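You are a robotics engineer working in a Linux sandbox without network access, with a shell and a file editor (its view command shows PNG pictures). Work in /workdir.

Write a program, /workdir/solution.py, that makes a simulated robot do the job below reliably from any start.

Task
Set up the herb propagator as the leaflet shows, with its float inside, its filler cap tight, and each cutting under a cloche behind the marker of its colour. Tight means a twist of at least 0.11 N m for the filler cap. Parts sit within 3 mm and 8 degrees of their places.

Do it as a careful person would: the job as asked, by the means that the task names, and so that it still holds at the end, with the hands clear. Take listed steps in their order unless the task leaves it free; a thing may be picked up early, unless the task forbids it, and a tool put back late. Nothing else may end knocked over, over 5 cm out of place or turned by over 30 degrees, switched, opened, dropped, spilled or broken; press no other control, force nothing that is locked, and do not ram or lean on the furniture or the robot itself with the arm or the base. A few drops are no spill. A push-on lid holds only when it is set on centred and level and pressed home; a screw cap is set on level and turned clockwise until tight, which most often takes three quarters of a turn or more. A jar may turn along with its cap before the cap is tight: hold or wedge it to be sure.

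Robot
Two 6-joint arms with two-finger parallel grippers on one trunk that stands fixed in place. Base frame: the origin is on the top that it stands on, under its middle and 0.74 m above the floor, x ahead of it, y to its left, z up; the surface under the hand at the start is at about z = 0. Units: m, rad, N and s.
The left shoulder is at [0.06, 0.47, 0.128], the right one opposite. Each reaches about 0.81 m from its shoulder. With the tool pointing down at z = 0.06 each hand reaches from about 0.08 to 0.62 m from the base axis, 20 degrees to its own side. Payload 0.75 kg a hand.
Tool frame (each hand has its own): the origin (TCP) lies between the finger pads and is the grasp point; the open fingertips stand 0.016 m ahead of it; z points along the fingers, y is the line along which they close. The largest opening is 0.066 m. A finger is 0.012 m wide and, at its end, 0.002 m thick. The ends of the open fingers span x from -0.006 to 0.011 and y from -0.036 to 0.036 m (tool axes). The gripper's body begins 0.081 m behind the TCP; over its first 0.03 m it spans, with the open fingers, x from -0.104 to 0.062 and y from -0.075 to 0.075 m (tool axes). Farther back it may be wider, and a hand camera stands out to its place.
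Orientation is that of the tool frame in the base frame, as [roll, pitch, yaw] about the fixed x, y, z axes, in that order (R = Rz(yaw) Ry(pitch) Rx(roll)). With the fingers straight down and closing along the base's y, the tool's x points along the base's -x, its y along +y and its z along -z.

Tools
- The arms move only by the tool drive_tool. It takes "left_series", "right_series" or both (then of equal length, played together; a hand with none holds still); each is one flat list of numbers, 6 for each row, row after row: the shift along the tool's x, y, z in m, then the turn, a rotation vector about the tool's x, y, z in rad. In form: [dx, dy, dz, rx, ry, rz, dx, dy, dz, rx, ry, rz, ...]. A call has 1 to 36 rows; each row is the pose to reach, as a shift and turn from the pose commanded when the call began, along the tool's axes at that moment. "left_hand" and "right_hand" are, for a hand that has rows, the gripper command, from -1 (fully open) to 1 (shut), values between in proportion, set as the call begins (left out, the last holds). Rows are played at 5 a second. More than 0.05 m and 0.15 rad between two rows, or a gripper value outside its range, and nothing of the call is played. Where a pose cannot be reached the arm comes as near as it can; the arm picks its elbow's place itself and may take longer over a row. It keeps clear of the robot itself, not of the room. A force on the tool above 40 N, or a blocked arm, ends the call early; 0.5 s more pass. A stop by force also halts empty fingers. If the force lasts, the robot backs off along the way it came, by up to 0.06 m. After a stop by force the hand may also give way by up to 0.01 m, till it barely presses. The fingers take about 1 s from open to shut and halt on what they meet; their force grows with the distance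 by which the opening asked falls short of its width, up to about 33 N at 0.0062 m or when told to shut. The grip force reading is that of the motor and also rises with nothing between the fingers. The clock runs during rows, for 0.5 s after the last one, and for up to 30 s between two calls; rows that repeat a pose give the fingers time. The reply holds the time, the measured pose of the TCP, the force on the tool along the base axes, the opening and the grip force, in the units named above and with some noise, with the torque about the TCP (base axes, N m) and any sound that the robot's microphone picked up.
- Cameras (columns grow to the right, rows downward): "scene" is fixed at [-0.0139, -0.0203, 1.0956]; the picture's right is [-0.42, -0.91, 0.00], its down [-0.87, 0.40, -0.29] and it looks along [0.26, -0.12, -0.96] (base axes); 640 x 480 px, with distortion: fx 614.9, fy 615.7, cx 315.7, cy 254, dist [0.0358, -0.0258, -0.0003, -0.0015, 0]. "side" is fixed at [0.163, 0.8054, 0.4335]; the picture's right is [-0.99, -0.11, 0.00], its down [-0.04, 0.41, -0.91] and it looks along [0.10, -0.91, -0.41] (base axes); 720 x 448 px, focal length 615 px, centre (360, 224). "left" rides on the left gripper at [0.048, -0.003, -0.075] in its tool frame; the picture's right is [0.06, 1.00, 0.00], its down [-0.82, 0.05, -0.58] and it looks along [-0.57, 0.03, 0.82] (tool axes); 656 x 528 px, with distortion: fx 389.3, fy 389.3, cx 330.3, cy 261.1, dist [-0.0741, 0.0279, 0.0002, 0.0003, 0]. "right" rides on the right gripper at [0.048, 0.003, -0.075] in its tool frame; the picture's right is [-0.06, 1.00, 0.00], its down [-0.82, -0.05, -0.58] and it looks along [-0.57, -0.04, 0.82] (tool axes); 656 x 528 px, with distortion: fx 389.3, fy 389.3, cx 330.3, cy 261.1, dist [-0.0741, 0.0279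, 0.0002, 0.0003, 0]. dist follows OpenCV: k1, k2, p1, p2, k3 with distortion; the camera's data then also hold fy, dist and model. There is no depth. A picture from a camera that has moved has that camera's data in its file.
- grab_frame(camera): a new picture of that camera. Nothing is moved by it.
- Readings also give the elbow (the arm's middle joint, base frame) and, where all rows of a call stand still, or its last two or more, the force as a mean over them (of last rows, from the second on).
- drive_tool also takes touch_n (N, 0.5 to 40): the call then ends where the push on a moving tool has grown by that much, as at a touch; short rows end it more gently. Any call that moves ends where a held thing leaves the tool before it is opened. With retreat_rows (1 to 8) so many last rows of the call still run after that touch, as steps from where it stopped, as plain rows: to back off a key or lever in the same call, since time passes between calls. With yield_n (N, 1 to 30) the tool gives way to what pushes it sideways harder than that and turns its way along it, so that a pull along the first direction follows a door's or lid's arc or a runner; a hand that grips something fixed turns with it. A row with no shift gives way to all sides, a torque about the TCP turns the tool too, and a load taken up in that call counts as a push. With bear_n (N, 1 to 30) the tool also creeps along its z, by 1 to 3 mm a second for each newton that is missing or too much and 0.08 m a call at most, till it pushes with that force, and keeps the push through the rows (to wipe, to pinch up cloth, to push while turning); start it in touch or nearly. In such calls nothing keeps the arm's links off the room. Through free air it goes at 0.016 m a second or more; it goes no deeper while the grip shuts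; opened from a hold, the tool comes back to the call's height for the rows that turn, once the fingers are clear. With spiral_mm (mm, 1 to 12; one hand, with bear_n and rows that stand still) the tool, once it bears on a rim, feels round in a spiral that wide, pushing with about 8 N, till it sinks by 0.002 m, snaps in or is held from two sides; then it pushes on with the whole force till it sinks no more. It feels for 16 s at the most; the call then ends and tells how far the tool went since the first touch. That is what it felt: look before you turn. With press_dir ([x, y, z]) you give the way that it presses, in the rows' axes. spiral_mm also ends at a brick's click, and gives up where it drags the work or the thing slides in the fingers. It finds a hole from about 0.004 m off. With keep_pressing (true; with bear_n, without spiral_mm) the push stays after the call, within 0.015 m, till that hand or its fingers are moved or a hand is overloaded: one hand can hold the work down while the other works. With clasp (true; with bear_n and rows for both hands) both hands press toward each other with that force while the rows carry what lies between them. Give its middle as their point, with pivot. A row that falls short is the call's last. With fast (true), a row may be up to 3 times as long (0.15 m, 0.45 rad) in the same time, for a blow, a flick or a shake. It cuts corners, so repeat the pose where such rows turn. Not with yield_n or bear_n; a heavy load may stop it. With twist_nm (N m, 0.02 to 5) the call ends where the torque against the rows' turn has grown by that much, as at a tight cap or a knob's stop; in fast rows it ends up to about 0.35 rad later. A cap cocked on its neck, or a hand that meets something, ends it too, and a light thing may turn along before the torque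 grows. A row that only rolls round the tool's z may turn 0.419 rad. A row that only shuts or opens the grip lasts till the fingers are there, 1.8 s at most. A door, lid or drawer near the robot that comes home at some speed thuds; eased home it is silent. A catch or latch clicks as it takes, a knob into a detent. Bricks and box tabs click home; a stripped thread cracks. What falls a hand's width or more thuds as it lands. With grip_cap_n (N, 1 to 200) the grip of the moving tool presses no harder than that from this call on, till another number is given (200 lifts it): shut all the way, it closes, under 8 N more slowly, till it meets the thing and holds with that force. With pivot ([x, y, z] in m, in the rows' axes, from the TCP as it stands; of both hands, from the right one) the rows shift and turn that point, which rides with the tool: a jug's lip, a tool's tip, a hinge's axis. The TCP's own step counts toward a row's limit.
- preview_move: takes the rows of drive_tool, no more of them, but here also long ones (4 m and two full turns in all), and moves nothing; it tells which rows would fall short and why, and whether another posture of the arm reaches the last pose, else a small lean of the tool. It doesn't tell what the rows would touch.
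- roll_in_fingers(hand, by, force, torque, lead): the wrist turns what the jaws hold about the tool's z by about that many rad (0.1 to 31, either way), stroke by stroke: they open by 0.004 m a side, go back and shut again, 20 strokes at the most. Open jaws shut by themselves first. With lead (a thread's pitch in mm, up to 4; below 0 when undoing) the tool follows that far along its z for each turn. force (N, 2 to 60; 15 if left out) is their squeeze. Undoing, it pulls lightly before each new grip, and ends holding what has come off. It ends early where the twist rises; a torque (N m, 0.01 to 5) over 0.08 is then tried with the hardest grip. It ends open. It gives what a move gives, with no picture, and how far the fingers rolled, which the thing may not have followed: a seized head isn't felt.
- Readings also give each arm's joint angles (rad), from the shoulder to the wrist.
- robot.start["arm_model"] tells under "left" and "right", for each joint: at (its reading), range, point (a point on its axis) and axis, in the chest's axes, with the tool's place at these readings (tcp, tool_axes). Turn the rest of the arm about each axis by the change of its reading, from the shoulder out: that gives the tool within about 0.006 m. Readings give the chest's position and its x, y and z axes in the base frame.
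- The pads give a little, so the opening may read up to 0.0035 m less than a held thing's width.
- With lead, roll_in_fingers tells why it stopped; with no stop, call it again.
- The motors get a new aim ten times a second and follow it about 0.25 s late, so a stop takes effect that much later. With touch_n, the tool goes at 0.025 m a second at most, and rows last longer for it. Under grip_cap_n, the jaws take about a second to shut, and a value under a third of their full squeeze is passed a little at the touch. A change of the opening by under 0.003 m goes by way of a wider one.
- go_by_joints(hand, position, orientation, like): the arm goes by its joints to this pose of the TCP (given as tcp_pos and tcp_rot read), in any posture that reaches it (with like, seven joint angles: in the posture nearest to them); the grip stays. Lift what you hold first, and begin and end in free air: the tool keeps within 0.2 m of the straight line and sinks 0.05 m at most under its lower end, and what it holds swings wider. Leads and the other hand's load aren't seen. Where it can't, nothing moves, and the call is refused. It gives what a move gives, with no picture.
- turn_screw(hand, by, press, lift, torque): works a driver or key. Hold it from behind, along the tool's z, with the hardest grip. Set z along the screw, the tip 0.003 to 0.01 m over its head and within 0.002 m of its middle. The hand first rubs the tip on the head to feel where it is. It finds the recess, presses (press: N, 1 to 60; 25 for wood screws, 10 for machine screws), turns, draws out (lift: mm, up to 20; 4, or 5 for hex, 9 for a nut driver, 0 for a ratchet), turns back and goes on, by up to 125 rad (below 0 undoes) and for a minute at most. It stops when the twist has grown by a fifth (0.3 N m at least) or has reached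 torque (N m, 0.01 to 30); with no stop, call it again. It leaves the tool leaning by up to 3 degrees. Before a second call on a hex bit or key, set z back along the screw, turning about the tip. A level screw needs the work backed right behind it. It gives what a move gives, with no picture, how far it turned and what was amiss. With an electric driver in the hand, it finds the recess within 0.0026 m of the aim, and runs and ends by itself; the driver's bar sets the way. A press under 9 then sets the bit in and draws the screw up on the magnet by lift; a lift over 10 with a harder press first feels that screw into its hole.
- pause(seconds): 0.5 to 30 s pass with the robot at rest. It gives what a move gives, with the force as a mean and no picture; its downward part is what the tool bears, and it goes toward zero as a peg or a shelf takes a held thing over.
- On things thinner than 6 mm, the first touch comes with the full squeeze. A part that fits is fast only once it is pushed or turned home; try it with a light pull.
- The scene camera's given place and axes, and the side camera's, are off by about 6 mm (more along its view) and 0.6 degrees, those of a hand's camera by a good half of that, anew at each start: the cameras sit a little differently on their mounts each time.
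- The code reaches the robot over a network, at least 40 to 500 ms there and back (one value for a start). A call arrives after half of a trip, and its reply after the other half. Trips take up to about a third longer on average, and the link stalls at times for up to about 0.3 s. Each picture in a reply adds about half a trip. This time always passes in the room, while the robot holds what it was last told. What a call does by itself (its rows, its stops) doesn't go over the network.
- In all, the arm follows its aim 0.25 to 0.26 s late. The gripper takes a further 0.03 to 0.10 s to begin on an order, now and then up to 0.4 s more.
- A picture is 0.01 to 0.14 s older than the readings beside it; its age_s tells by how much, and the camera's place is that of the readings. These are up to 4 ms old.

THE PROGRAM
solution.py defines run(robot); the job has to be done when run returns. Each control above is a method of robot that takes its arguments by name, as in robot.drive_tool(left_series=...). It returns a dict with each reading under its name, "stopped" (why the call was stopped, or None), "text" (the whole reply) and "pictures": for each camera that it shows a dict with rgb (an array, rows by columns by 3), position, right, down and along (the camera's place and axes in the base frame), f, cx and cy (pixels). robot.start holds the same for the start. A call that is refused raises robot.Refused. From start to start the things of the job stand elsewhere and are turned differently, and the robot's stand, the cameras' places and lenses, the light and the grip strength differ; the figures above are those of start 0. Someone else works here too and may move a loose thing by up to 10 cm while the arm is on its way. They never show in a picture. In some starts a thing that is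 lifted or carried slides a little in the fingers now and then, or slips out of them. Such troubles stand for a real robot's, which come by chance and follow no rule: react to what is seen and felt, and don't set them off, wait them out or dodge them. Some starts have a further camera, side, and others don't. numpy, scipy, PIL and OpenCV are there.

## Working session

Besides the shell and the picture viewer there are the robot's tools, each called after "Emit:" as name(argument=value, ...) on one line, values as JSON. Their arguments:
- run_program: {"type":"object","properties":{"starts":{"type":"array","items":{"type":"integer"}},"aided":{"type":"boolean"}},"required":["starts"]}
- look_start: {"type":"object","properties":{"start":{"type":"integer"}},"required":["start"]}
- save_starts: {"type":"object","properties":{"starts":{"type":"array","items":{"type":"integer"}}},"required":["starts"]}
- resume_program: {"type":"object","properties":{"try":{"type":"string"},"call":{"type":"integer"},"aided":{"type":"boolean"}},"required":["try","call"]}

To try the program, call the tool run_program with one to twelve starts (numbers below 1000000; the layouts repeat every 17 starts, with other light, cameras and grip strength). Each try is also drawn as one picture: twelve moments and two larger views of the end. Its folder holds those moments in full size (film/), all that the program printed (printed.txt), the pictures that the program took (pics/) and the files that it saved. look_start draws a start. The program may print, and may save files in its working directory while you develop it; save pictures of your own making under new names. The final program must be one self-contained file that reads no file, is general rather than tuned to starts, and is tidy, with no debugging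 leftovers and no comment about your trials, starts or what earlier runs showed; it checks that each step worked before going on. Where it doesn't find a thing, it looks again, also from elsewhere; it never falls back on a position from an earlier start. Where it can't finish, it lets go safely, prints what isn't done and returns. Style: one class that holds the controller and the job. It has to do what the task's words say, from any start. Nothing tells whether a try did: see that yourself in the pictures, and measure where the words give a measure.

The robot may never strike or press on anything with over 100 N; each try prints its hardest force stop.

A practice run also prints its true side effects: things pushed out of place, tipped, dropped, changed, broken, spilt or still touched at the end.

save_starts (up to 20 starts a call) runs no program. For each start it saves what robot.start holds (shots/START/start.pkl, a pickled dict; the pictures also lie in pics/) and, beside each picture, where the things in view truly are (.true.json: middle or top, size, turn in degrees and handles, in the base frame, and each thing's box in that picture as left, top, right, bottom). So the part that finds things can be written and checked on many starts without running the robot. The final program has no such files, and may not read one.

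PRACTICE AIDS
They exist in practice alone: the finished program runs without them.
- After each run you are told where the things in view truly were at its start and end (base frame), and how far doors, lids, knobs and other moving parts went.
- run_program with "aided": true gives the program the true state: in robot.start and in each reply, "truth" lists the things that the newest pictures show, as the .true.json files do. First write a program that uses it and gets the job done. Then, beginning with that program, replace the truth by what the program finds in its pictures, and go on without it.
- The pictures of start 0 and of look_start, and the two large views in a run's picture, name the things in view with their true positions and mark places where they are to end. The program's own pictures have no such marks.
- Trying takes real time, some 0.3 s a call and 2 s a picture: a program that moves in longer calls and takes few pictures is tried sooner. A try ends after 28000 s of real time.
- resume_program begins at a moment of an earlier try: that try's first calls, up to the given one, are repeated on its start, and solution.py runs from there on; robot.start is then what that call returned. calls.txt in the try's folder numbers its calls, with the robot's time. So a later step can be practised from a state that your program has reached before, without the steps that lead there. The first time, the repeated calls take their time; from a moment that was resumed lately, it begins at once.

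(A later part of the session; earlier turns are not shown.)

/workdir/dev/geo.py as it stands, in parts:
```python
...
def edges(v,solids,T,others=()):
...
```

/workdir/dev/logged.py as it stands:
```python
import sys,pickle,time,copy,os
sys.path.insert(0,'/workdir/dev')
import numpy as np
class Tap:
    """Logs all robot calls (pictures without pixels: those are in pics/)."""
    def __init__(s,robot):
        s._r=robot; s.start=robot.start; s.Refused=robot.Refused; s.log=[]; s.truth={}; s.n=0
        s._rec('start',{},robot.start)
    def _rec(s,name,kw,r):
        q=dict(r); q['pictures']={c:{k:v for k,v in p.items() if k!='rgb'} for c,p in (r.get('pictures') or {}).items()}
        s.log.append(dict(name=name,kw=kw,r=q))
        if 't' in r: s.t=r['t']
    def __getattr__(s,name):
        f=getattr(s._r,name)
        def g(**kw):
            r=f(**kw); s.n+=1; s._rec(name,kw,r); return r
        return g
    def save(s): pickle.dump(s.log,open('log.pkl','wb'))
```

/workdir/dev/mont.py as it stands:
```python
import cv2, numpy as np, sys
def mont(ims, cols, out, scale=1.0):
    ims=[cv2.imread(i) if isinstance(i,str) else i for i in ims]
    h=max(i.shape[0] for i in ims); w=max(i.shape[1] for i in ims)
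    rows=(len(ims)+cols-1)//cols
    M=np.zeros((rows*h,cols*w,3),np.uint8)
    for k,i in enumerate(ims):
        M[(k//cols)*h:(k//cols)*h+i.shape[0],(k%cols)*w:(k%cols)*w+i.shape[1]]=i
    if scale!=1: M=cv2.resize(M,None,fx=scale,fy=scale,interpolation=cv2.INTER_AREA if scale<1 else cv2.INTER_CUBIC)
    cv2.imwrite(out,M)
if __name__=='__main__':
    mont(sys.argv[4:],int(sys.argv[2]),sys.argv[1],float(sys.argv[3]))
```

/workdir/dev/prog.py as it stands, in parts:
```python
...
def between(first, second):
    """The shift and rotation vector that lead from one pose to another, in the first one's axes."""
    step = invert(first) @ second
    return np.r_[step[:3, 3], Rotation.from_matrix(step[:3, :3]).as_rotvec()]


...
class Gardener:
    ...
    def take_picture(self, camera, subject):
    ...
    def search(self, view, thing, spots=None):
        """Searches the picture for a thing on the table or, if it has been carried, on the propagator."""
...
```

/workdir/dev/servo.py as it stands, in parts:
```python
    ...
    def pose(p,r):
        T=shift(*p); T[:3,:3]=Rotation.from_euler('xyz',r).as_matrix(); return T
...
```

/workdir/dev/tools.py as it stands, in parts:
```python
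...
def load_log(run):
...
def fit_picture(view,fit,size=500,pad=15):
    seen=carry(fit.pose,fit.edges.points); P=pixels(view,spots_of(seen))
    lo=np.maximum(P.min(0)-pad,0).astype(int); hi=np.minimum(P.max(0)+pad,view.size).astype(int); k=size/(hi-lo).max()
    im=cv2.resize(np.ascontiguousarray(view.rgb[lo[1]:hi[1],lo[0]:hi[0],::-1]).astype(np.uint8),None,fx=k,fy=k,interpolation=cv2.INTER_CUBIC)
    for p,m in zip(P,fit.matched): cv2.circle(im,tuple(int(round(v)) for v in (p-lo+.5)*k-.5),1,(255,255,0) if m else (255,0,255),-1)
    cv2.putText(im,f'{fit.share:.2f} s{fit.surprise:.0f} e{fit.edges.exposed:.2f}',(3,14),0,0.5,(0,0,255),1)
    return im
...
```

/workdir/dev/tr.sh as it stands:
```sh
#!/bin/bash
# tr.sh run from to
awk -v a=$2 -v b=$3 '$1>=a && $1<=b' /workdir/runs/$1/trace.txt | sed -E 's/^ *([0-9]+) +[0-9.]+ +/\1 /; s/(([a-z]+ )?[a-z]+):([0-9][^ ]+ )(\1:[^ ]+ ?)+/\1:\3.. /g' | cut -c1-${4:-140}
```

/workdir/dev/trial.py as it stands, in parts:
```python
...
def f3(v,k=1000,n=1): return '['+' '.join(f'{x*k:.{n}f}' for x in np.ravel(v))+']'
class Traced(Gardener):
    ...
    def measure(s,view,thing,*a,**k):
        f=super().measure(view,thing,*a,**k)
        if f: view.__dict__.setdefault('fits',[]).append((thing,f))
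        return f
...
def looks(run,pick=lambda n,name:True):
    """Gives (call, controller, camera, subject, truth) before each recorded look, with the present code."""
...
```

Emit:
run_program(starts=[1014,181,147,1009,169,167], aided=true)

```text
start 1014: the program ran to its end; ended at 628 s after 496 calls; force stops 0; side effects: none; picture: runs/049_start1014/film.png
truly, at the start (base frame, m): stoneware trough middle [0.32, 0.04, 0.031], turned -84.0 degrees; level float middle [0.173, 0.414, 0.048], turned -86.0 degrees; pot deck middle [0.353, 0.34, 0.034], turned -86.0 degrees; net pot middle [0.094, -0.244, 0.021], turned 96.0 degrees; basil cutting middle [0.285, -0.32, 0.047], turned -90.0 degrees; basil marker middle [0.195, -0.24, 0.034], turned -90.0 degrees; cloche middle [0.189, 0.337, 0.051], turned 8.0 degrees; net pot middle [0.145, -0.036, 0.024], turned 139.0 degrees; sage cutting middle [0.285, -0.16, 0.047], turned -90.0 degrees; sage marker middle [0.195, -0.315, 0.034], turned -90.0 degrees; cloche middle [0.173, 0.248, 0.051], turned -86.0 degrees; net pot middle [0.277, -0.429, 0.021], turned -34.0 degrees; oregano cutting middle [0.285, -0.239, 0.047], turned -90.0 degrees; oregano marker middle [0.195, -0.165, 0.034], turned -90.0 degrees; cloche middle [0.261, 0.259, 0.051], turned -86.0 degrees; filler cap middle [0.233, 0.417, 0.016], turned -86.0 degrees
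truly, at the end (base frame, m): stoneware trough middle [0.32, 0.04, 0.031], turned -84.0 degrees; level float middle [0.295, 0.0, 0.046], turned 34.0 degrees; pot deck middle [0.353, 0.34, 0.034], turned -86.0 degrees; net pot middle [0.094, -0.244, 0.021], turned 96.0 degrees; basil cutting middle [0.285, -0.32, 0.047], turned -90.0 degrees; basil marker middle [0.194, -0.24, 0.034], turned -90.0 degrees; cloche middle [0.189, 0.337, 0.051], turned 8.0 degrees; net pot middle [0.145, -0.036, 0.024], turned 139.0 degrees; sage cutting middle [0.285, -0.16, 0.047], turned -90.0 degrees; sage marker middle [0.195, -0.315, 0.034], turned -90.0 degrees; cloche middle [0.12, 0.138, 0.043], turned -120.0 degrees; net pot middle [0.277, -0.429, 0.021], turned -34.0 degrees; oregano cutting middle [0.285, -0.24, 0.047], turned -90.0 degrees; oregano marker middle [0.195, -0.165, 0.034], turned -90.0 degrees; cloche middle [0.261, 0.259, 0.051], turned -86.0 degrees; filler cap middle [0.233, 0.417, 0.016], turned -86.0 degrees
The propagator is set up.
ok red marker None [402 -539 5] tilt 90
ok red marker tray [195 -241 34] tilt 2
ok yellow marker None [400 -539 4] tilt 89
ok yellow marker tray [196 -165 34] tilt 0
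ok cloche None [121 135 28] tilt 90
ok cloche None [119 140 28] tilt 89
ok cloche None [121 139 43] tilt 0
GRADE deck 304.2/0, cap 98.4/0, pot 503.6/0, red cutting 740.7/0, cloche 190.7/0, red marker 662.3/3, pot 440.4/0, blue cutting 508.8/0, cloche 139.9/0, blue marker 663.2/0, pot 381.4/0, yellow cutting 514.9/0, cloche 118.5/0, yellow marker 445.4/0
time 627 calls 496 cpu 120

start 181: the program ran to its end; ended at 816 s after 550 calls; force stops 0; side effects: none; picture: runs/049_start181/film.png
truly, at the start (base frame, m): stoneware trough middle [0.32, 0.04, 0.031], turned -84.0 degrees; level float middle [0.173, 0.414, 0.048], turned -86.0 degrees; pot deck middle [0.353, 0.339, 0.034], turned -86.0 degrees; net pot middle [0.093, -0.244, 0.021], turned 96.0 degrees; basil cutting middle [0.285, -0.32, 0.047], turned -90.0 degrees; basil marker middle [0.195, -0.24, 0.034], turned -90.0 degrees; cloche middle [0.189, 0.337, 0.051], turned 8.0 degrees; net pot middle [0.145, -0.036, 0.024], turned 139.0 degrees; sage cutting middle [0.285, -0.16, 0.047], turned -90.0 degrees; sage marker middle [0.195, -0.315, 0.034], turned -90.0 degrees; cloche middle [0.173, 0.248, 0.051], turned -86.0 degrees; net pot middle [0.277, -0.429, 0.021], turned -34.0 degrees; oregano cutting middle [0.285, -0.24, 0.047], turned -90.0 degrees; oregano marker middle [0.195, -0.165, 0.034], turned -90.0 degrees; cloche middle [0.261, 0.259, 0.051], turned -86.0 degrees; filler cap middle [0.233, 0.417, 0.016], turned -86.0 degrees
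truly, at the end (base frame, m): stoneware trough middle [0.32, 0.04, 0.031], turned -84.0 degrees; level float middle [0.295, 0.0, 0.046], turned 92.0 degrees; pot deck middle [0.353, 0.339, 0.034], turned -86.0 degrees; net pot middle [0.093, -0.244, 0.021], turned 96.0 degrees; basil cutting middle [0.285, -0.32, 0.047], turned -90.0 degrees; basil marker middle [0.194, -0.24, 0.034], turned -90.0 degrees; cloche middle [0.189, 0.337, 0.051], turned 8.0 degrees; net pot middle [0.145, -0.036, 0.024], turned 139.0 degrees; sage cutting middle [0.285, -0.16, 0.047], turned -90.0 degrees; sage marker middle [0.195, -0.315, 0.034], turned -90.0 degrees; cloche middle [0.119, 0.137, 0.043], turned -119.0 degrees; net pot middle [0.277, -0.429, 0.021], turned -34.0 degrees; oregano cutting middle [0.285, -0.24, 0.047], turned -90.0 degrees; oregano marker middle [0.195, -0.164, 0.034], turned -90.0 degrees; cloche middle [0.261, 0.259, 0.051], turned -86.0 degrees; filler cap middle [0.233, 0.417, 0.016], turned -86.0 degrees
The propagator is set up.
ok red marker None [400 -539 3] tilt 90
ok red marker tray [196 -240 32] tilt 1
ok yellow marker None [401 -539 4] tilt 89
ok yellow marker tray [196 -163 32] tilt 1
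ok cloche None [121 132 29] tilt 90
ok cloche None [121 140 29] tilt 89
ok cloche None [121 139 45] tilt 0
GRADE deck 303.2/0, cap 98.9/0, pot 502.7/0, red cutting 739.7/0, cloche 189.8/0, red marker 661.3/3, pot 439.5/0, blue cutting 507.9/0, cloche 139.3/0, blue marker 662.2/0, pot 380.6/0, yellow cutting 513.9/0, cloche 118.4/0, yellow marker 443.5/0
time 815 calls 550 cpu 205

start 147: the program ran to its end; ended at 849 s after 509 calls; force stops 0; side effects: none; picture: runs/049_start147/film.png
truly, at the start (base frame, m): stoneware trough middle [0.32, 0.04, 0.031], turned -84.0 degrees; level float middle [0.173, 0.414, 0.048], turned -86.0 degrees; pot deck middle [0.353, 0.34, 0.034], turned -86.0 degrees; net pot middle [0.094, -0.244, 0.021], turned 96.0 degrees; basil cutting middle [0.285, -0.32, 0.047], turned -90.0 degrees; basil marker middle [0.195, -0.24, 0.034], turned -90.0 degrees; cloche middle [0.189, 0.337, 0.051], turned 8.0 degrees; net pot middle [0.145, -0.036, 0.024], turned 139.0 degrees; sage cutting middle [0.285, -0.16, 0.047], turned -90.0 degrees; sage marker middle [0.195, -0.315, 0.034], turned -90.0 degrees; cloche middle [0.173, 0.248, 0.051], turned -86.0 degrees; net pot middle [0.277, -0.429, 0.021], turned -34.0 degrees; oregano cutting middle [0.285, -0.239, 0.047], turned -90.0 degrees; oregano marker middle [0.195, -0.165, 0.034], turned -90.0 degrees; cloche middle [0.261, 0.259, 0.051], turned -86.0 degrees; filler cap middle [0.233, 0.417, 0.016], turned -86.0 degrees
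truly, at the end (base frame, m): stoneware trough middle [0.32, 0.04, 0.031], turned -84.0 degrees; level float middle [0.295, 0.001, 0.046], turned 98.0 degrees; pot deck middle [0.353, 0.34, 0.034], turned -86.0 degrees; net pot middle [0.094, -0.244, 0.021], turned 96.0 degrees; basil cutting middle [0.285, -0.32, 0.047], turned -90.0 degrees; basil marker middle [0.195, -0.24, 0.034], turned -90.0 degrees; cloche middle [0.189, 0.337, 0.051], turned 8.0 degrees; net pot middle [0.145, -0.036, 0.024], turned 139.0 degrees; sage cutting middle [0.285, -0.16, 0.047], turned -90.0 degrees; sage marker middle [0.195, -0.315, 0.034], turned -90.0 degrees; cloche middle [0.117, 0.14, 0.043], turned -120.0 degrees; net pot middle [0.277, -0.429, 0.021], turned -34.0 degrees; oregano cutting middle [0.285, -0.239, 0.047], turned -90.0 degrees; oregano marker middle [0.398, -0.538, 0.002], turned 120.0 degrees; cloche middle [0.261, 0.259, 0.051], turned -86.0 degrees; filler cap middle [0.233, 0.417, 0.016], turned -86.0 degrees
The propagator is set up.
ok red marker None [401 -541 2] tilt 90
ok red marker tray [198 -242 34] tilt 0
ok yellow marker None [400 -540 4] tilt 90
fail the yellow marker isn't where it was
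fail the yellow marker isn't where it was
no plan yellow marker
ok cloche None [122 136 30] tilt 93
ok cloche None [117 137 30] tilt 90
ok cloche None [120 139 43] tilt 1
GRADE deck 304.2/0, cap 98.4/0, pot 503.6/0, red cutting 740.7/0, cloche 190.7/0, red marker 662.1/0, pot 440.4/0, blue cutting 508.8/0, cloche 139.9/0, blue marker 663.2/0, pot 381.4/0, yellow cutting 513.9/0, cloche 118.5/0, yellow marker 806.2/90
time 848 calls 509 cpu 223

start 1009: the program ran to its end; ended at 684 s after 433 calls; force stops 0; side effects: none; picture: runs/049_start1009/film.png
truly, at the start (base frame, m): stoneware trough middle [0.261, 0.05, 0.031], turned 112.0 degrees; level float middle [0.221, 0.418, 0.048], turned -89.0 degrees; pot deck middle [0.398, 0.335, 0.034], turned -89.0 degrees; net pot middle [0.2, -0.439, 0.024], turned 113.0 degrees; basil cutting middle [0.335, -0.32, 0.047], turned -90.0 degrees; basil marker middle [0.245, -0.24, 0.034], turned -90.0 degrees; cloche middle [0.253, 0.345, 0.051], turned -89.0 degrees; net pot middle [0.549, -0.253, 0.024], turned -29.0 degrees; sage cutting middle [0.335, -0.16, 0.047], turned -90.0 degrees; sage marker middle [0.245, -0.315, 0.034], turned -90.0 degrees; cloche middle [0.214, 0.252, 0.051], turned -89.0 degrees; net pot middle [0.42, -0.231, 0.032], turned -150.0 degrees; oregano cutting middle [0.335, -0.24, 0.047], turned -90.0 degrees; oregano marker middle [0.245, -0.165, 0.034], turned -90.0 degrees; cloche middle [0.302, 0.259, 0.051], turned -89.0 degrees; filler cap middle [0.281, 0.418, 0.016], turned -89.0 degrees
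truly, at the end (base frame, m): stoneware trough middle [0.261, 0.05, 0.031], turned 112.0 degrees; level float middle [0.275, 0.097, 0.046], turned -133.0 degrees; pot deck middle [0.398, 0.335, 0.034], turned -89.0 degrees; net pot middle [0.2, -0.439, 0.024], turned 113.0 degrees; basil cutting middle [0.335, -0.32, 0.047], turned -90.0 degrees; basil marker middle [0.245, -0.219, 0.028], turned 90.0 degrees; cloche middle [0.253, 0.345, 0.051], turned -89.0 degrees; net pot middle [0.549, -0.253, 0.024], turned -29.0 degrees; sage cutting middle [0.335, -0.16, 0.047], turned -90.0 degrees; sage marker middle [0.245, -0.316, 0.034], turned -90.0 degrees; cloche middle [0.214, 0.252, 0.051], turned -89.0 degrees; net pot middle [0.42, -0.231, 0.032], turned -149.0 degrees; oregano cutting middle [0.335, -0.24, 0.047], turned -90.0 degrees; oregano marker middle [0.097, -0.162, 0.002], turned -90.0 degrees; cloche middle [0.405, 0.555, 0.043], turned 120.0 degrees; filler cap middle [0.281, 0.418, 0.016], turned -89.0 degrees
The propagator is set up.
ok red marker None [401 -460 1] tilt 92
fail the tray isn't where it was
fail the tray isn't where it was
fail the tray isn't where it was
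fail the tray isn't where it was
ok yellow marker None [100 -161 4] tilt 90
no plan yellow marker
fail the cloche isn't where it was
fail the left arm's move was cut short (stopped in row 8 (left hand): the held thing left the tool)
ok cloche None [403 559 28] tilt 90
ok cloche None [402 558 27] tilt 90
ok cloche None [400 560 42] tilt 0
GRADE deck 318.5/0, cap 99.3/0, pot 641.5/0, red cutting 734.8/0, cloche 148.1/0, red marker 638.8/92, pot 566.5/0, blue cutting 502.1/0, cloche 165.7/0, blue marker 660.4/0, pot 491.5/0, yellow cutting 507.3/0, cloche 187.0/0, yellow marker 499.2/90
time 683 calls 433 cpu 207

start 169: the program ran to its end; ended at 661 s after 384 calls; force stops 1, the hardest at 40 N; side effects: prop oregano marker is still touched; picture: runs/049_start169/film.png
truly, at the start (base frame, m): stoneware trough middle [0.265, 0.021, 0.031], turned -165.0 degrees; level float middle [0.23, 0.411, 0.048], turned -91.0 degrees; pot deck middle [0.404, 0.322, 0.034], turned -91.0 degrees; net pot middle [0.448, -0.156, 0.032], turned 98.0 degrees; basil cutting middle [0.335, -0.32, 0.047], turned -90.0 degrees; basil marker middle [0.245, -0.24, 0.034], turned -90.0 degrees; cloche middle [0.259, 0.337, 0.051], turned -91.0 degrees; net pot middle [0.142, -0.287, 0.021], turned -94.0 degrees; sage cutting middle [0.335, -0.16, 0.047], turned -90.0 degrees; sage marker middle [0.245, -0.315, 0.034], turned -90.0 degrees; cloche middle [0.217, 0.246, 0.051], turned -91.0 degrees; net pot middle [0.534, -0.238, 0.021], turned 46.0 degrees; oregano cutting middle [0.335, -0.239, 0.047], turned -90.0 degrees; oregano marker middle [0.245, -0.165, 0.034], turned -90.0 degrees; cloche middle [0.305, 0.249, 0.051], turned -91.0 degrees;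 filler cap middle [0.29, 0.41, 0.016], turned -91.0 degrees
truly, at the end (base frame, m): stoneware trough middle [0.265, 0.021, 0.031], turned -165.0 degrees; level float middle [0.221, 0.04, 0.046], turned -142.0 degrees; pot deck middle [0.404, 0.322, 0.034], turned -91.0 degrees; net pot middle [0.448, -0.156, 0.032], turned 98.0 degrees; basil cutting middle [0.335, -0.32, 0.047], turned -90.0 degrees; basil marker middle [0.244, -0.22, 0.028], turned -90.0 degrees; cloche middle [0.259, 0.337, 0.051], turned -91.0 degrees; net pot middle [0.142, -0.287, 0.021], turned -94.0 degrees; sage cutting middle [0.335, -0.16, 0.047], turned -90.0 degrees; sage marker middle [0.245, -0.316, 0.034], turned -90.0 degrees; cloche middle [0.124, 0.181, 0.043], turned 75.0 degrees; net pot middle [0.534, -0.238, 0.021], turned 46.0 degrees; oregano cutting middle [0.335, -0.24, 0.047], turned -90.0 degrees; oregano marker middle [0.286, -0.555, 0.227], turned -87.0 degrees; cloche middle [0.305, 0.249, 0.051], turned -91.0 degrees; filler cap middle [0.29, 0.41, 0.016], turned -91.0 degrees
The propagator is set up.
fail the right arm's move was cut short (stopped in row 8 (right hand): the force on the tool passed its limit at 40 N (the readings are from after the stop))
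no plan red marker
fail the red marker isn't where it was
fail the tray isn't where it was
fail the tray isn't where it was
fail the tray isn't where it was
ok yellow marker None [399 -464 3] tilt 89
fail the tray isn't where it was
fail the tray isn't where it was
fail the tray isn't where it was
fail the tray isn't where it was
ok cloche None [121 183 26] tilt 91
ok cloche None [120 180 27] tilt 89
ok cloche None [121 180 41] tilt 0
GRADE deck 333.7/0, cap 99.8/0, pot 553.3/0, red cutting 722.2/0, cloche 177.1/0, red marker 630.1/92, pot 478.5/0, blue cutting 489.7/0, cloche 140.3/0, blue marker 650.1/0, pot 403.8/0, yellow cutting 494.4/0, cloche 118.8/0, yellow marker 824.3/53
time 661 calls 384 cpu 243

start 167: the program ran to its end; ended at 740 s after 479 calls; force stops 0; side effects: none; picture: runs/049_start167/film.png
truly, at the start (base frame, m): stoneware trough middle [0.181, 0.048, 0.031], turned 92.0 degrees; level float middle [0.22, 0.41, 0.048], turned -88.0 degrees; pot deck middle [0.397, 0.33, 0.034], turned -88.0 degrees; net pot middle [0.562, -0.326, 0.024], turned -71.0 degrees; basil cutting middle [0.326, -0.308, 0.047], turned -92.0 degrees; basil marker middle [0.239, -0.224, 0.034], turned -92.0 degrees; cloche middle [0.252, 0.337, 0.051], turned -88.0 degrees; net pot middle [0.115, -0.235, 0.024], turned 40.0 degrees; sage cutting middle [0.332, -0.148, 0.047], turned -92.0 degrees; sage marker middle [0.237, -0.299, 0.034], turned -92.0 degrees; cloche middle [0.215, 0.244, 0.051], turned -88.0 degrees; net pot middle [0.438, -0.256, 0.032], turned 163.0 degrees; oregano cutting middle [0.329, -0.227, 0.047], turned -92.0 degrees; oregano marker middle [0.242, -0.15, 0.034], turned -92.0 degrees; cloche middle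 [0.302, 0.252, 0.051], turned -88.0 degrees; filler cap middle [0.298, 0.403, 0.016], turned -11.0 degrees
truly, at the end (base frame, m): stoneware trough middle [0.181, 0.048, 0.031], turned 92.0 degrees; level float middle [0.21, 0.086, 0.046], turned -144.0 degrees; pot deck middle [0.397, 0.33, 0.034], turned -88.0 degrees; net pot middle [0.562, -0.326, 0.024], turned -71.0 degrees; basil cutting middle [0.326, -0.307, 0.047], turned -92.0 degrees; basil marker middle [0.241, -0.224, 0.034], turned -92.0 degrees; cloche middle [0.252, 0.337, 0.051], turned -88.0 degrees; net pot middle [0.115, -0.235, 0.024], turned 40.0 degrees; sage cutting middle [0.332, -0.148, 0.047], turned -92.0 degrees; sage marker middle [0.237, -0.299, 0.034], turned -92.0 degrees; cloche middle [0.397, 0.562, 0.043], turned 122.0 degrees; net pot middle [0.438, -0.256, 0.032], turned 163.0 degrees; oregano cutting middle [0.329, -0.227, 0.047], turned -92.0 degrees; oregano marker middle [0.244, -0.149, 0.034], turned -92.0 degrees; cloche middle [0.302, 0.252, 0.051], turned -88.0 degrees; filler cap middle [0.298, 0.403, 0.016], turned -11.0 degrees
The propagator is set up.
fail the red marker isn't where it was
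ok red marker None [401 -439 2] tilt 89
fail the red marker has swung in the fingers
ok red marker tray [239 -227 34] tilt 2
ok yellow marker None [400 -439 5] tilt 91
ok yellow marker tray [242 -152 33] tilt 2
fail the fingers closed to 0.3 mm on the cloche
ok cloche None [404 571 28] tilt 91
ok cloche None [401 560 28] tilt 89
ok cloche None [400 560 42] tilt 1
GRADE deck 357.2/0, cap 79.8/0, pot 662.2/0, red cutting 718.0/0, cloche 160.1/0, red marker 638.1/4, pot 587.2/0, blue cutting 486.0/0, cloche 140.2/0, blue marker 639.4/0, pot 512.3/0, yellow cutting 491.0/0, cloche 118.7/0, yellow marker 419.5/3
time 740 calls 479 cpu 213
```

```bash
cd /workdir; grep -c "TROUBLE" runs/049_*/trace.txt; for r in 1014 181 147; do grep "TROUBLE\|PLAN float" runs/049_start$r/trace.txt | cut -c1-90 | head -14| tr -s ' ' | tr '\n' ';'; echo; done; n=$(grep -m1 "PLAN red marker" runs/049_start169/trace.txt | awk '{print $1}'); dev/tr.sh 049_start169 $n $((n+75)) 140 | grep -v "step r"
```

```text
runs/049_start1009/trace.txt:7
runs/049_start1014/trace.txt:9
runs/049_start147/trace.txt:13
runs/049_start167/trace.txt:4
runs/049_start169/trace.txt:10
runs/049_start181/trace.txt:12
 31 78.8 PLAN float left (0, 20, 0) 1.1 seat [172 416 46]; 33 85.6 TROUBLE Setback: the left arm would fall short.; 35 87.3 PLAN float left (0, -20, 0) 1.4 seat [172 416 46]; 37 93.5 TROUBLE Setback: the left arm would fall short.; 39 95.2 PLAN float left (0, 30, 0) 1.4 seat [172 416 46]; 59 115.7 TROUBLE Setback: the left arm's move was cut short (stopped in row 2 (left ha; 68 127.3 PLAN float left (0, 40, 0) 2.5 seat [173 416 46]; 87 149.0 TROUBLE Setback: the left arm's move was cut short (stopped in row 2 (left ha; 96 162.9 PLAN float left (0, 20, 0) 2.8 seat [172 415 45]; 98 171.1 TROUBLE Setback: the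 left arm would fall short.; 100 172.8 PLAN float left (0, -10, 0) 2.9 seat [172 415 45]; 102 179.1 TROUBLE Setback: the left arm would fall short.; 104 180.7 PLAN float left (0, 40, 0) 4.0 seat [172 415 45]; 106 187.2 TROUBLE Setback: the left arm would fall short.;
 37 105.0 PLAN float left (0, -10, 0) 1.0 seat [173 415 47]; 39 112.8 TROUBLE Setback: the left arm would fall short.; 41 114.5 PLAN float left (0, 20, 0) 1.1 seat [173 415 47]; 43 120.8 TROUBLE Setback: the left arm would fall short.; 45 122.5 PLAN float left (0, 30, 0) 1.3 seat [173 415 47]; 64 140.8 TROUBLE Setback: the left arm's move was cut short (stopped in row 2 (left ha; 73 153.9 PLAN float left (0, -20, 0) 2.7 seat [173 416 45]; 75 159.8 TROUBLE Setback: the left arm would fall short.; 77 161.5 PLAN float left (0, 40, 0) 2.9 seat [173 416 45]; 95 180.3 TROUBLE Setback: the float slipped out of the fingers.; 104 195.3 PLAN float left (0, 40, 0) 2.5 seat [173 416 47]; 106 200.7 TROUBLE Setback: the left arm would fall short.; 108 202.4 PLAN float left (0, 20, 0) 3.8 seat [173 416 47]; 110 205.6 TROUBLE Setback: the left arm would fall short.;
 35 99.7 PLAN float left (0, 10, 0) 1.0 seat [174 415 46]; 37 104.5 TROUBLE Setback: the left arm would fall short.; 39 106.5 PLAN float left (0, 30, 0) 1.3 seat [174 415 46]; 56 125.3 TROUBLE Setback: the float slipped out of the fingers.; 65 140.0 PLAN float left (0, -20, 0) 1.5 seat [174 415 45]; 67 151.4 TROUBLE Setback: the left arm would fall short.; 69 153.6 PLAN float left (0, 40, 0) 2.1 seat [174 415 45]; 71 160.0 TROUBLE Setback: the left arm would fall short.; 73 162.1 PLAN float left (0, 30, 0) 2.9 seat [174 415 45]; 94 184.9 TROUBLE Setback: the left arm's move was cut short (stopped in row 2 (left ha; 103 197.4 PLAN float left (0, -10, 0) 2.9 seat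 [174 415 47]; 105 206.2 TROUBLE Setback: the left arm would fall short.; 107 208.3 PLAN float left (0, 40, 0) 3.5 seat [174 415 47]; 109 215.0 TROUBLE Setback: the left arm would fall short.;
92 PLAN red marker right (3, 50, 0) None
93 travel r [281 8 208] w66.0
94 look#30 right  trough:0.87/s0/e0.78 chg[0.0 -0.1 -0.0] tilt0.0 ERR[-3.4 0.1 0.4]0
95 travel r [206 -67 171] w66.0
96 look#31 right  trough:0.72/s2/e0.74 chg[0.0 0.0 -0.0] tilt0.0 ERR[-3.4 0.1 0.4]0
97 travel r [244 1 209] w66.0
98 look#32 right  trough:0.86/s2/e0.76 deck:0.97/s0/e0.65 chg[-0.0 -0.0 -0.0] tilt0.0 ERR[-3.5 0.1 0.4]0
99 travel r [341 -51 177] w66.0
100 look#33 right  trough:0.67/s1/e0.77 chg[0.0 -0.0 0.0] tilt0.0 ERR[-3.4 0.0 0.4]0
101 travel r [183 -242 104] w48.2
103 look#34 right  red marker:0.34/s1/e0.57X .. chg[2.5 -0.4 4.1] tilt34.0 ERR[2.2 -0.9 12.1]34
104 ! drive_tool stopped in row 8 (right hand): the force on the tool passed its limit at 40 N (the readings are from after the stop); the c
106 TROUBLE the right arm's move was cut short (stopped in row 8 (right hand): the force on the tool passed its limit at 40 N (the readings 
106 == SNAP put the deck in cpu 60
111 == SNAP put the deck in cpu 74
113 PLAN red marker right (1, -20, 0) tray
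114 travel r [220 -245 127] w48.2
116 look#35 right  red marker:0.05/s0/e1.00X .. chg[19.2 -17.4 0.6] tilt73.2 ERR[-5.1 5.6 -12.0]73
116 TROUBLE the red marker isn't where it was
116 == SNAP put the deck in cpu 85
119 travel r [297 -232 161] w65.8
120 look#36 right  blue marker:0.27/s0/e0.61X yellow marker:0.41/s0/e0.57X red marker:0.12/s6/e0.94X chg[-0.1 -0.0 0.0] tilt73.2
121 travel r [213 -403 212] w65.8
122 look#37 right  trough:0.93/s1/e0.84 deck:0.84/s2/e0.97
123 travel r [316 -262 139] w65.8
124 look#38 right  red marker:0.00/s0/e0.88X .. chg[-3.7 0.3 44.3] tilt0.5 ERR[-2.4 -0.6 0.6]0
125 travel r [186 -244 173] w65.8
126 look#39 right  red marker:0.82/s0/e0.51 .. chg[-0.5 0.3 -0.8] tilt0.4 ERR[-2.8 -0.3 -0.2]0
126 PLAN red marker right (1, 30, 1) tray
127 travel r [277 -241 110] w47.7
129 look#40 right  red marker:0.80/s0/e0.58 .. blue marker:0.40/s0/e0.57X chg[0.1 -0.0 -0.0] tilt0.6 ERR[-2.8 -0.3 -0.3]1
131 look#41 right  red marker:0.81/s0/e0.40 .. chg[-0.1 0.1 0.0] tilt0.5 ERR[-2.9 -0.3 -0.2]0
139 advance left -1.2
140 fingers 0.0 -> 37.2 g16
146 look#42 right  red marker:0.81/s0/e1.00 .. chg[-0.4 -0.2 -0.1] tilt0.8 ERR[-3.3 -1.0 -0.3]-0
147 travel r [246 -241 97] w37.2
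149 look#43 right  red marker:0.81/s0/e1.00 .. chg[-0.0 -0.1 -0.1] tilt0.2 ERR[-3.6 -1.1 -0.5]-1
149 TROUBLE the tray isn't where it was
149 == SNAP put the deck in cpu 117
151 PLAN red marker right HELD tray
152 travel r [247 -241 96] w37.2
154 look#44 right  red marker:0.67/s0/e1.00 .. chg[-0.0 -0.0 -0.1] tilt0.4 ERR[-2.8 -0.4 -0.1]-1
154 TROUBLE the tray isn't where it was
154 == SNAP put the deck in cpu 122
156 PLAN red marker right HELD tray
157 travel r [237 -242 96] w37.2
159 look#45 right  red marker:0.56/s2/e1.00 .. chg[-0.0 -0.2 0.0] tilt0.3 ERR[-3.9 0.8 -0.4]-1
159 TROUBLE the tray isn't where it was
159 == SNAP put the deck in cpu 132
161 PLAN yellow marker right (3, 50, 0) None
162 travel r [181 -164 93] w48.2
164 look#46 right  red marker:0.00/s0/e1.00X .. yellow marker:0.84/s1/e0.53 .. chg[-0.1 -0.0 -0.4] tilt0.8 ERR[-3.1 -0.2 -0.4]1
166 look#47 right  red marker:0.00/s0/e1.00X .. yellow marker:0.83/s1/e0.51 .. chg[-0.0 -0.0 -0.3] tilt0.7 ERR[-3.1 -0.2 -0.7]1
```

```bash
cd /workdir; dev/tr.sh 049_start1014 48 59 110;  dev/tr.sh 049_start1014 78 87 110; dev/tr.sh 049_start147 49 56 110; cat > dev/t_rack3.py <<'EOF'
from trial import *
ims=[]
for run in ('049_start169','049_start1009'):
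    N=[int(l.split()[0]) for l in open(f'/workdir/runs/{run}/trace.txt') if "tray isn't" in l]
    for n,g,cam,sub,T in looks(run,lambda n,name:n in N):
        v=g.take_picture(cam,sub); f=g.measure(v,g.tray); print(run,n,f3(g.tray.pose[:3,3]),f3(between(np.eye(4),g.tray.pose)[3:],57.3),f and (round(f.share,2),round(f.surprise),round(f.edges.exposed,2)))
        if f: im=fit_picture(v,f,680,30); ims.append(cv2.resize(im,(680,170)))
ims+= [ims[0]*0]*(-len(ims)%2)
cv2.imwrite('/workdir/tmp/m.png',np.vstack([np.hstack(ims[i:i+2]) for i in range(0,len(ims),2)]))
EOF
cd dev; timeout 200 python t_rack3.py
```

```text
48 step l z93.7 miss [0.1 0.3 -0.1] 0.2 F [3.0 0.1 0.3] w18.2 g0
49 step l z90.2 miss [-0.0 0.1 0.2] 0.3 F [3.1 0.1 0.2] w18.2 g0
50 step l z87.1 miss [1.4 -1.8 0.8] 0.6 F [2.3 -1.0 0.9] w18.2 g0
51 step l z84.9 miss [1.3 -2.1 -0.2] 0.4 F [2.6 -2.7 2.7] w17.9 g0
51 advance left -0.1
52 fingers 0.0 -> 6.9 g20
53 step l z86.2 miss [0.1 0.3 -0.3] 0.1 F [0.2 -1.1 -2.4] w6.9 g21
54 step l z90.9 miss [-0.0 0.2 0.3] 0.3 F [-0.2 -0.1 -1.4] w6.9 g21
55 step l z92.7 miss [-0.5 0.0 -1.9] 0.3 F [-0.4 -0.2 -12.5] w6.9 g20
56 step l z96.9 miss [-2.4 0.6 -1.7] 0.5 F [-1.8 -1.7 -19.5] w7.0 g22
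57 ! drive_tool stopped in row 2 (left hand): the held thing left the tool; the commanded pose is now the meas
59 step l z117.0 miss [1.7 -1.2 3.4] 0.7 F [-0.6 -0.2 -0.3] w0.6 g0
59 TROUBLE Setback: the left arm's move was cut short (stopped in row 2 (left hand): the held thing left the t
59 == SNAP put the float in cpu 32
78 step l z85.2 miss [0.9 -0.1 -0.3] 0.2 F [4.4 0.6 0.6] w18.1 g0
79 step l z84.2 miss [0.7 -0.6 0.1] 0.3 F [3.5 0.1 -1.0] w18.1 g0
79 advance left 0.2
80 fingers 0.0 -> 6.2 g22
81 step l z86.2 miss [-0.3 0.2 -0.6] 0.3 F [0.2 -0.2 -3.0] w6.8 g23
82 step l z90.7 miss [-0.1 0.4 -0.1] 0.2 F [0.3 -0.5 -1.8] w6.8 g22
83 step l z93.1 miss [-0.5 0.5 -1.7] 0.2 F [-0.3 -1.3 -11.7] w6.8 g22
84 step l z96.4 miss [-1.5 1.1 -2.4] 0.6 F [-1.9 -1.0 -20.1] w6.9 g22
85 ! drive_tool stopped in row 2 (left hand): the held thing left the tool; the commanded pose is now the meas
87 step l z117.1 miss [2.0 0.8 3.3] 0.7 F [-1.1 -0.6 0.2] w0.0 g0
87 TROUBLE Setback: the left arm's move was cut short (stopped in row 2 (left hand): the held thing left the t
87 == SNAP put the float in cpu 39
49 step l z88.9 miss [0.5 -0.4 -0.6] 0.4 F [1.4 -0.1 2.4] w17.5 g0
50 step l z85.1 miss [1.2 -0.1 -0.1] 0.3 F [5.4 -1.1 1.5] w16.8 g0
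50 advance left 0.5
51 fingers 0.0 -> 6.8 g20
52 step l z87.1 miss [-0.4 0.2 0.1] 0.2 F [1.6 -1.3 -3.1] w6.8 g21
53 step l z91.1 miss [0.3 0.4 -0.0] 0.3 F [0.0 -0.4 -1.8] w6.8 g21
54 step l z93.3 miss [-0.3 0.8 -1.8] 0.4 F [0.8 -0.4 -15.0] w6.9 g21
55 step l z96.6 miss [-1.8 0.6 -2.4] 0.8 F [-1.3 -1.3 -20.8] w7.4 g22
56 step l z116.3 miss [2.1 -0.0 2.2] 0.5 F [0.3 0.0 -1.2] w0.0 g0
56 TROUBLE Setback: the float slipped out of the fingers.
56 == SNAP put the float in cpu 40
049_start169 149 [241.7 -241.0 0.0] [0.0 0.0 -89.4] None
049_start169 154 [241.7 -241.0 0.0] [0.0 0.0 -89.4] None
049_start169 159 [241.7 -241.0 0.0] [0.0 0.0 -89.4] (np.float64(0.74), 3, np.float64(0.18))
049_start169 224 [241.7 -241.0 0.0] [0.0 0.0 -89.4] None
049_start169 229 [241.7 -241.0 0.0] [0.0 0.0 -89.4] (np.float64(0.27), 7, np.float64(0.52))
049_start169 234 [241.7 -241.0 0.0] [0.0 0.0 -89.4] (np.float64(0.29), 7, np.float64(0.51))
049_start169 239 [241.7 -241.0 0.0] [0.0 0.0 -89.4] (np.float64(0.69), 0, np.float64(0.12))
049_start1009 182 [248.3 -242.4 0.0] [0.0 0.0 -88.2] None
049_start1009 187 [248.3 -242.4 0.0] [0.0 0.0 -88.2] None
049_start1009 192 [248.3 -242.4 0.0] [0.0 0.0 -88.2] None
049_start1009 197 [248.3 -242.4 0.0] [0.0 0.0 -88.2] None
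```

View /workdir/tmp/m.png

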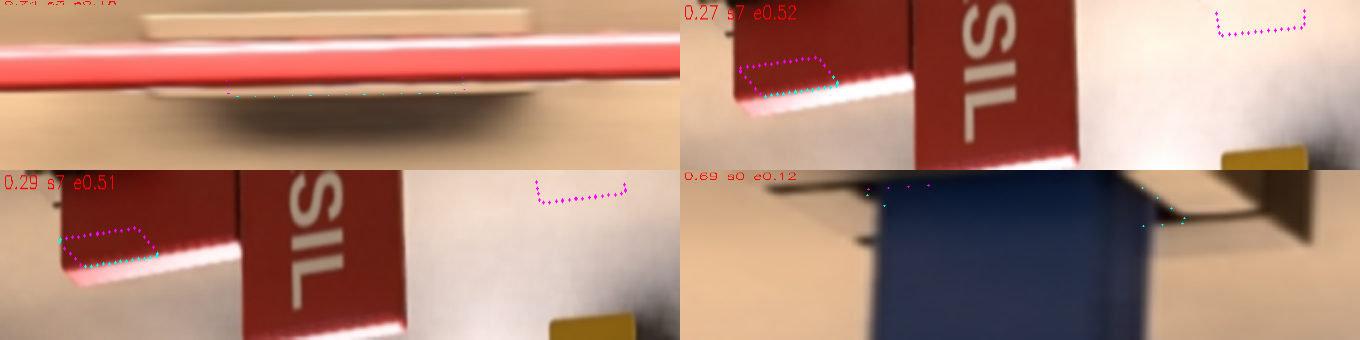

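```bash
cd /workdir; grep "PLAN.*tray" runs/049_*/trace.txt | cut -c6-100 | tr -s ' '; python - <<'EOF'
import glob,re,collections
D=collections.defaultdict(list)
for f in glob.glob('runs/04[569]_*/trace.txt'):
    lift=False
    for l in open(f):
        if 'PLAN' in l: k=[w for w in l.split() if w in('float','deck','cap','pot','cutting','cloche','marker')][0]
        if 'SNAP tighten' in l: k='screw'
        if 'fingers 0.0' in l: lift=True; m=0
        elif lift and 'step' in l: m=min(m,float(re.search(r'F \[(.*?)\]',l).group(1).split()[2]))
        elif lift and ('look' in l or 'TROUBLE' in l): lift=False; D[k].append(m)
for k,v in D.items(): print(k,len(v),sorted(v)[:12])
EOF
cd dev; python - <<'EOF'
from tools import *
ims=[]
for run in ('049_start1009','049_start1014','049_start167'):
    L=load_log(run); T=open(f'/workdir/runs/{run}/trace.txt').read().split('\n'); i=[j for j,l in enumerate(T) if 'PLAN' in l and 'tray' in l][0]
    N=[int(l.split()[0]) for l in T[i:] if 'look#' in l][3:6]
    ims.append(np.hstack([cv2.resize(cv2.imread(list(L[n]['r']['pictures'].values())[0]['file'])[60:400,100:560],(460,340)) for n in N]))
cv2.imwrite('/workdir/tmp/m.png',np.vstack(ims))
EOF
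```

```text
049_start1009/trace.txt: 160 300.6 PLAN red marker right (2, -60, 1) tray
049_start1009/trace.txt: 184 354.3 PLAN red marker right HELD tray
049_start1009/trace.txt: 189 357.9 PLAN red marker right HELD tray
049_start1009/trace.txt: 194 361.7 PLAN red marker right HELD tray
049_start1014/trace.txt: 226 335.2 PLAN red marker right (3, 50, 0) tray
049_start1014/trace.txt: 306 434.7 PLAN yellow marker right (3, 50, 0) tray
049_start147/trace.txt: 246 443.7 PLAN red marker right (3, 50, 0) tray
049_start147/trace.txt: 328 588.3 PLAN yellow marker right (3, 50, 0) tray
049_start147/trace.txt: 337 615.7 PLAN yellow marker right (3, 50, 0) tray
049_start167/trace.txt: 137 271.6 PLAN red marker right (3, 40, 0) tray
049_start167/trace.txt: 167 337.4 PLAN red marker right (1, -10, 0) tray
049_start167/trace.txt: 252 462.6 PLAN yellow marker right (3, 50, 0) tray
049_start169/trace.txt: 113 234.6 PLAN red marker right (1, -20, 0) tray
049_start169/trace.txt: 126 271.5 PLAN red marker right (1, 30, 1) tray
049_start169/trace.txt: 151 313.8 PLAN red marker right HELD tray
049_start169/trace.txt: 156 322.0 PLAN red marker right HELD tray
049_start169/trace.txt: 203 446.6 PLAN yellow marker right (2, -50, 1) tray
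049_start169/trace.txt: 226 496.2 PLAN yellow marker right HELD tray
049_start169/trace.txt: 231 501.3 PLAN yellow marker right HELD tray
049_start169/trace.txt: 236 506.4 PLAN yellow marker right HELD tray
049_start181/trace.txt: 254 442.4 PLAN red marker right (3, 50, 0) tray
049_start181/trace.txt: 341 552.3 PLAN yellow marker right (3, 50, 0) tray
float 33 [-22.8, -21.6, -20.8, -20.1, -19.5, -16.8, -15.6, -15.6, -7.8, -3.2, -3.1, -3.1]
marker 76 [-3.6, -3.5, -3.4, -3.4, -3.3, -3.3, -3.3, -3.3, -3.2, -3.1, -3.1, -3.1]
cloche 77 [-3.5, -3.5, -3.5, -3.5, -3.5, -3.5, -3.5, -3.4, -3.4, -3.3, -3.3, -3.3]
deck 18 [-4.9, -4.6, -4.4, -4.4, -4.4, -4.3, -4.2, -4.2, -4.1, -4.1, -4.0, -4.0]
cap 19 [-3.7, -3.6, -3.5, -3.4, -3.2, -2.9, -2.9, -2.8, -2.8, -2.8, -2.6, -2.6]
screw 91 [-2.8, -2.6, -2.6, -2.5, -2.5, -2.3, -2.2, -2.2, -2.2, -2.2, -1.9, -1.9]
pot 61 [-3.7, -3.3, -3.2, -3.2, -3.1, -3.1, -3.0, -3.0, -2.9, -2.9, -2.9, -2.8]
cutting 61 [-3.5, -3.4, -3.2, -3.1, -3.1, -3.0, -3.0, -3.0, -3.0, -2.9, -2.9, -2.8]
```

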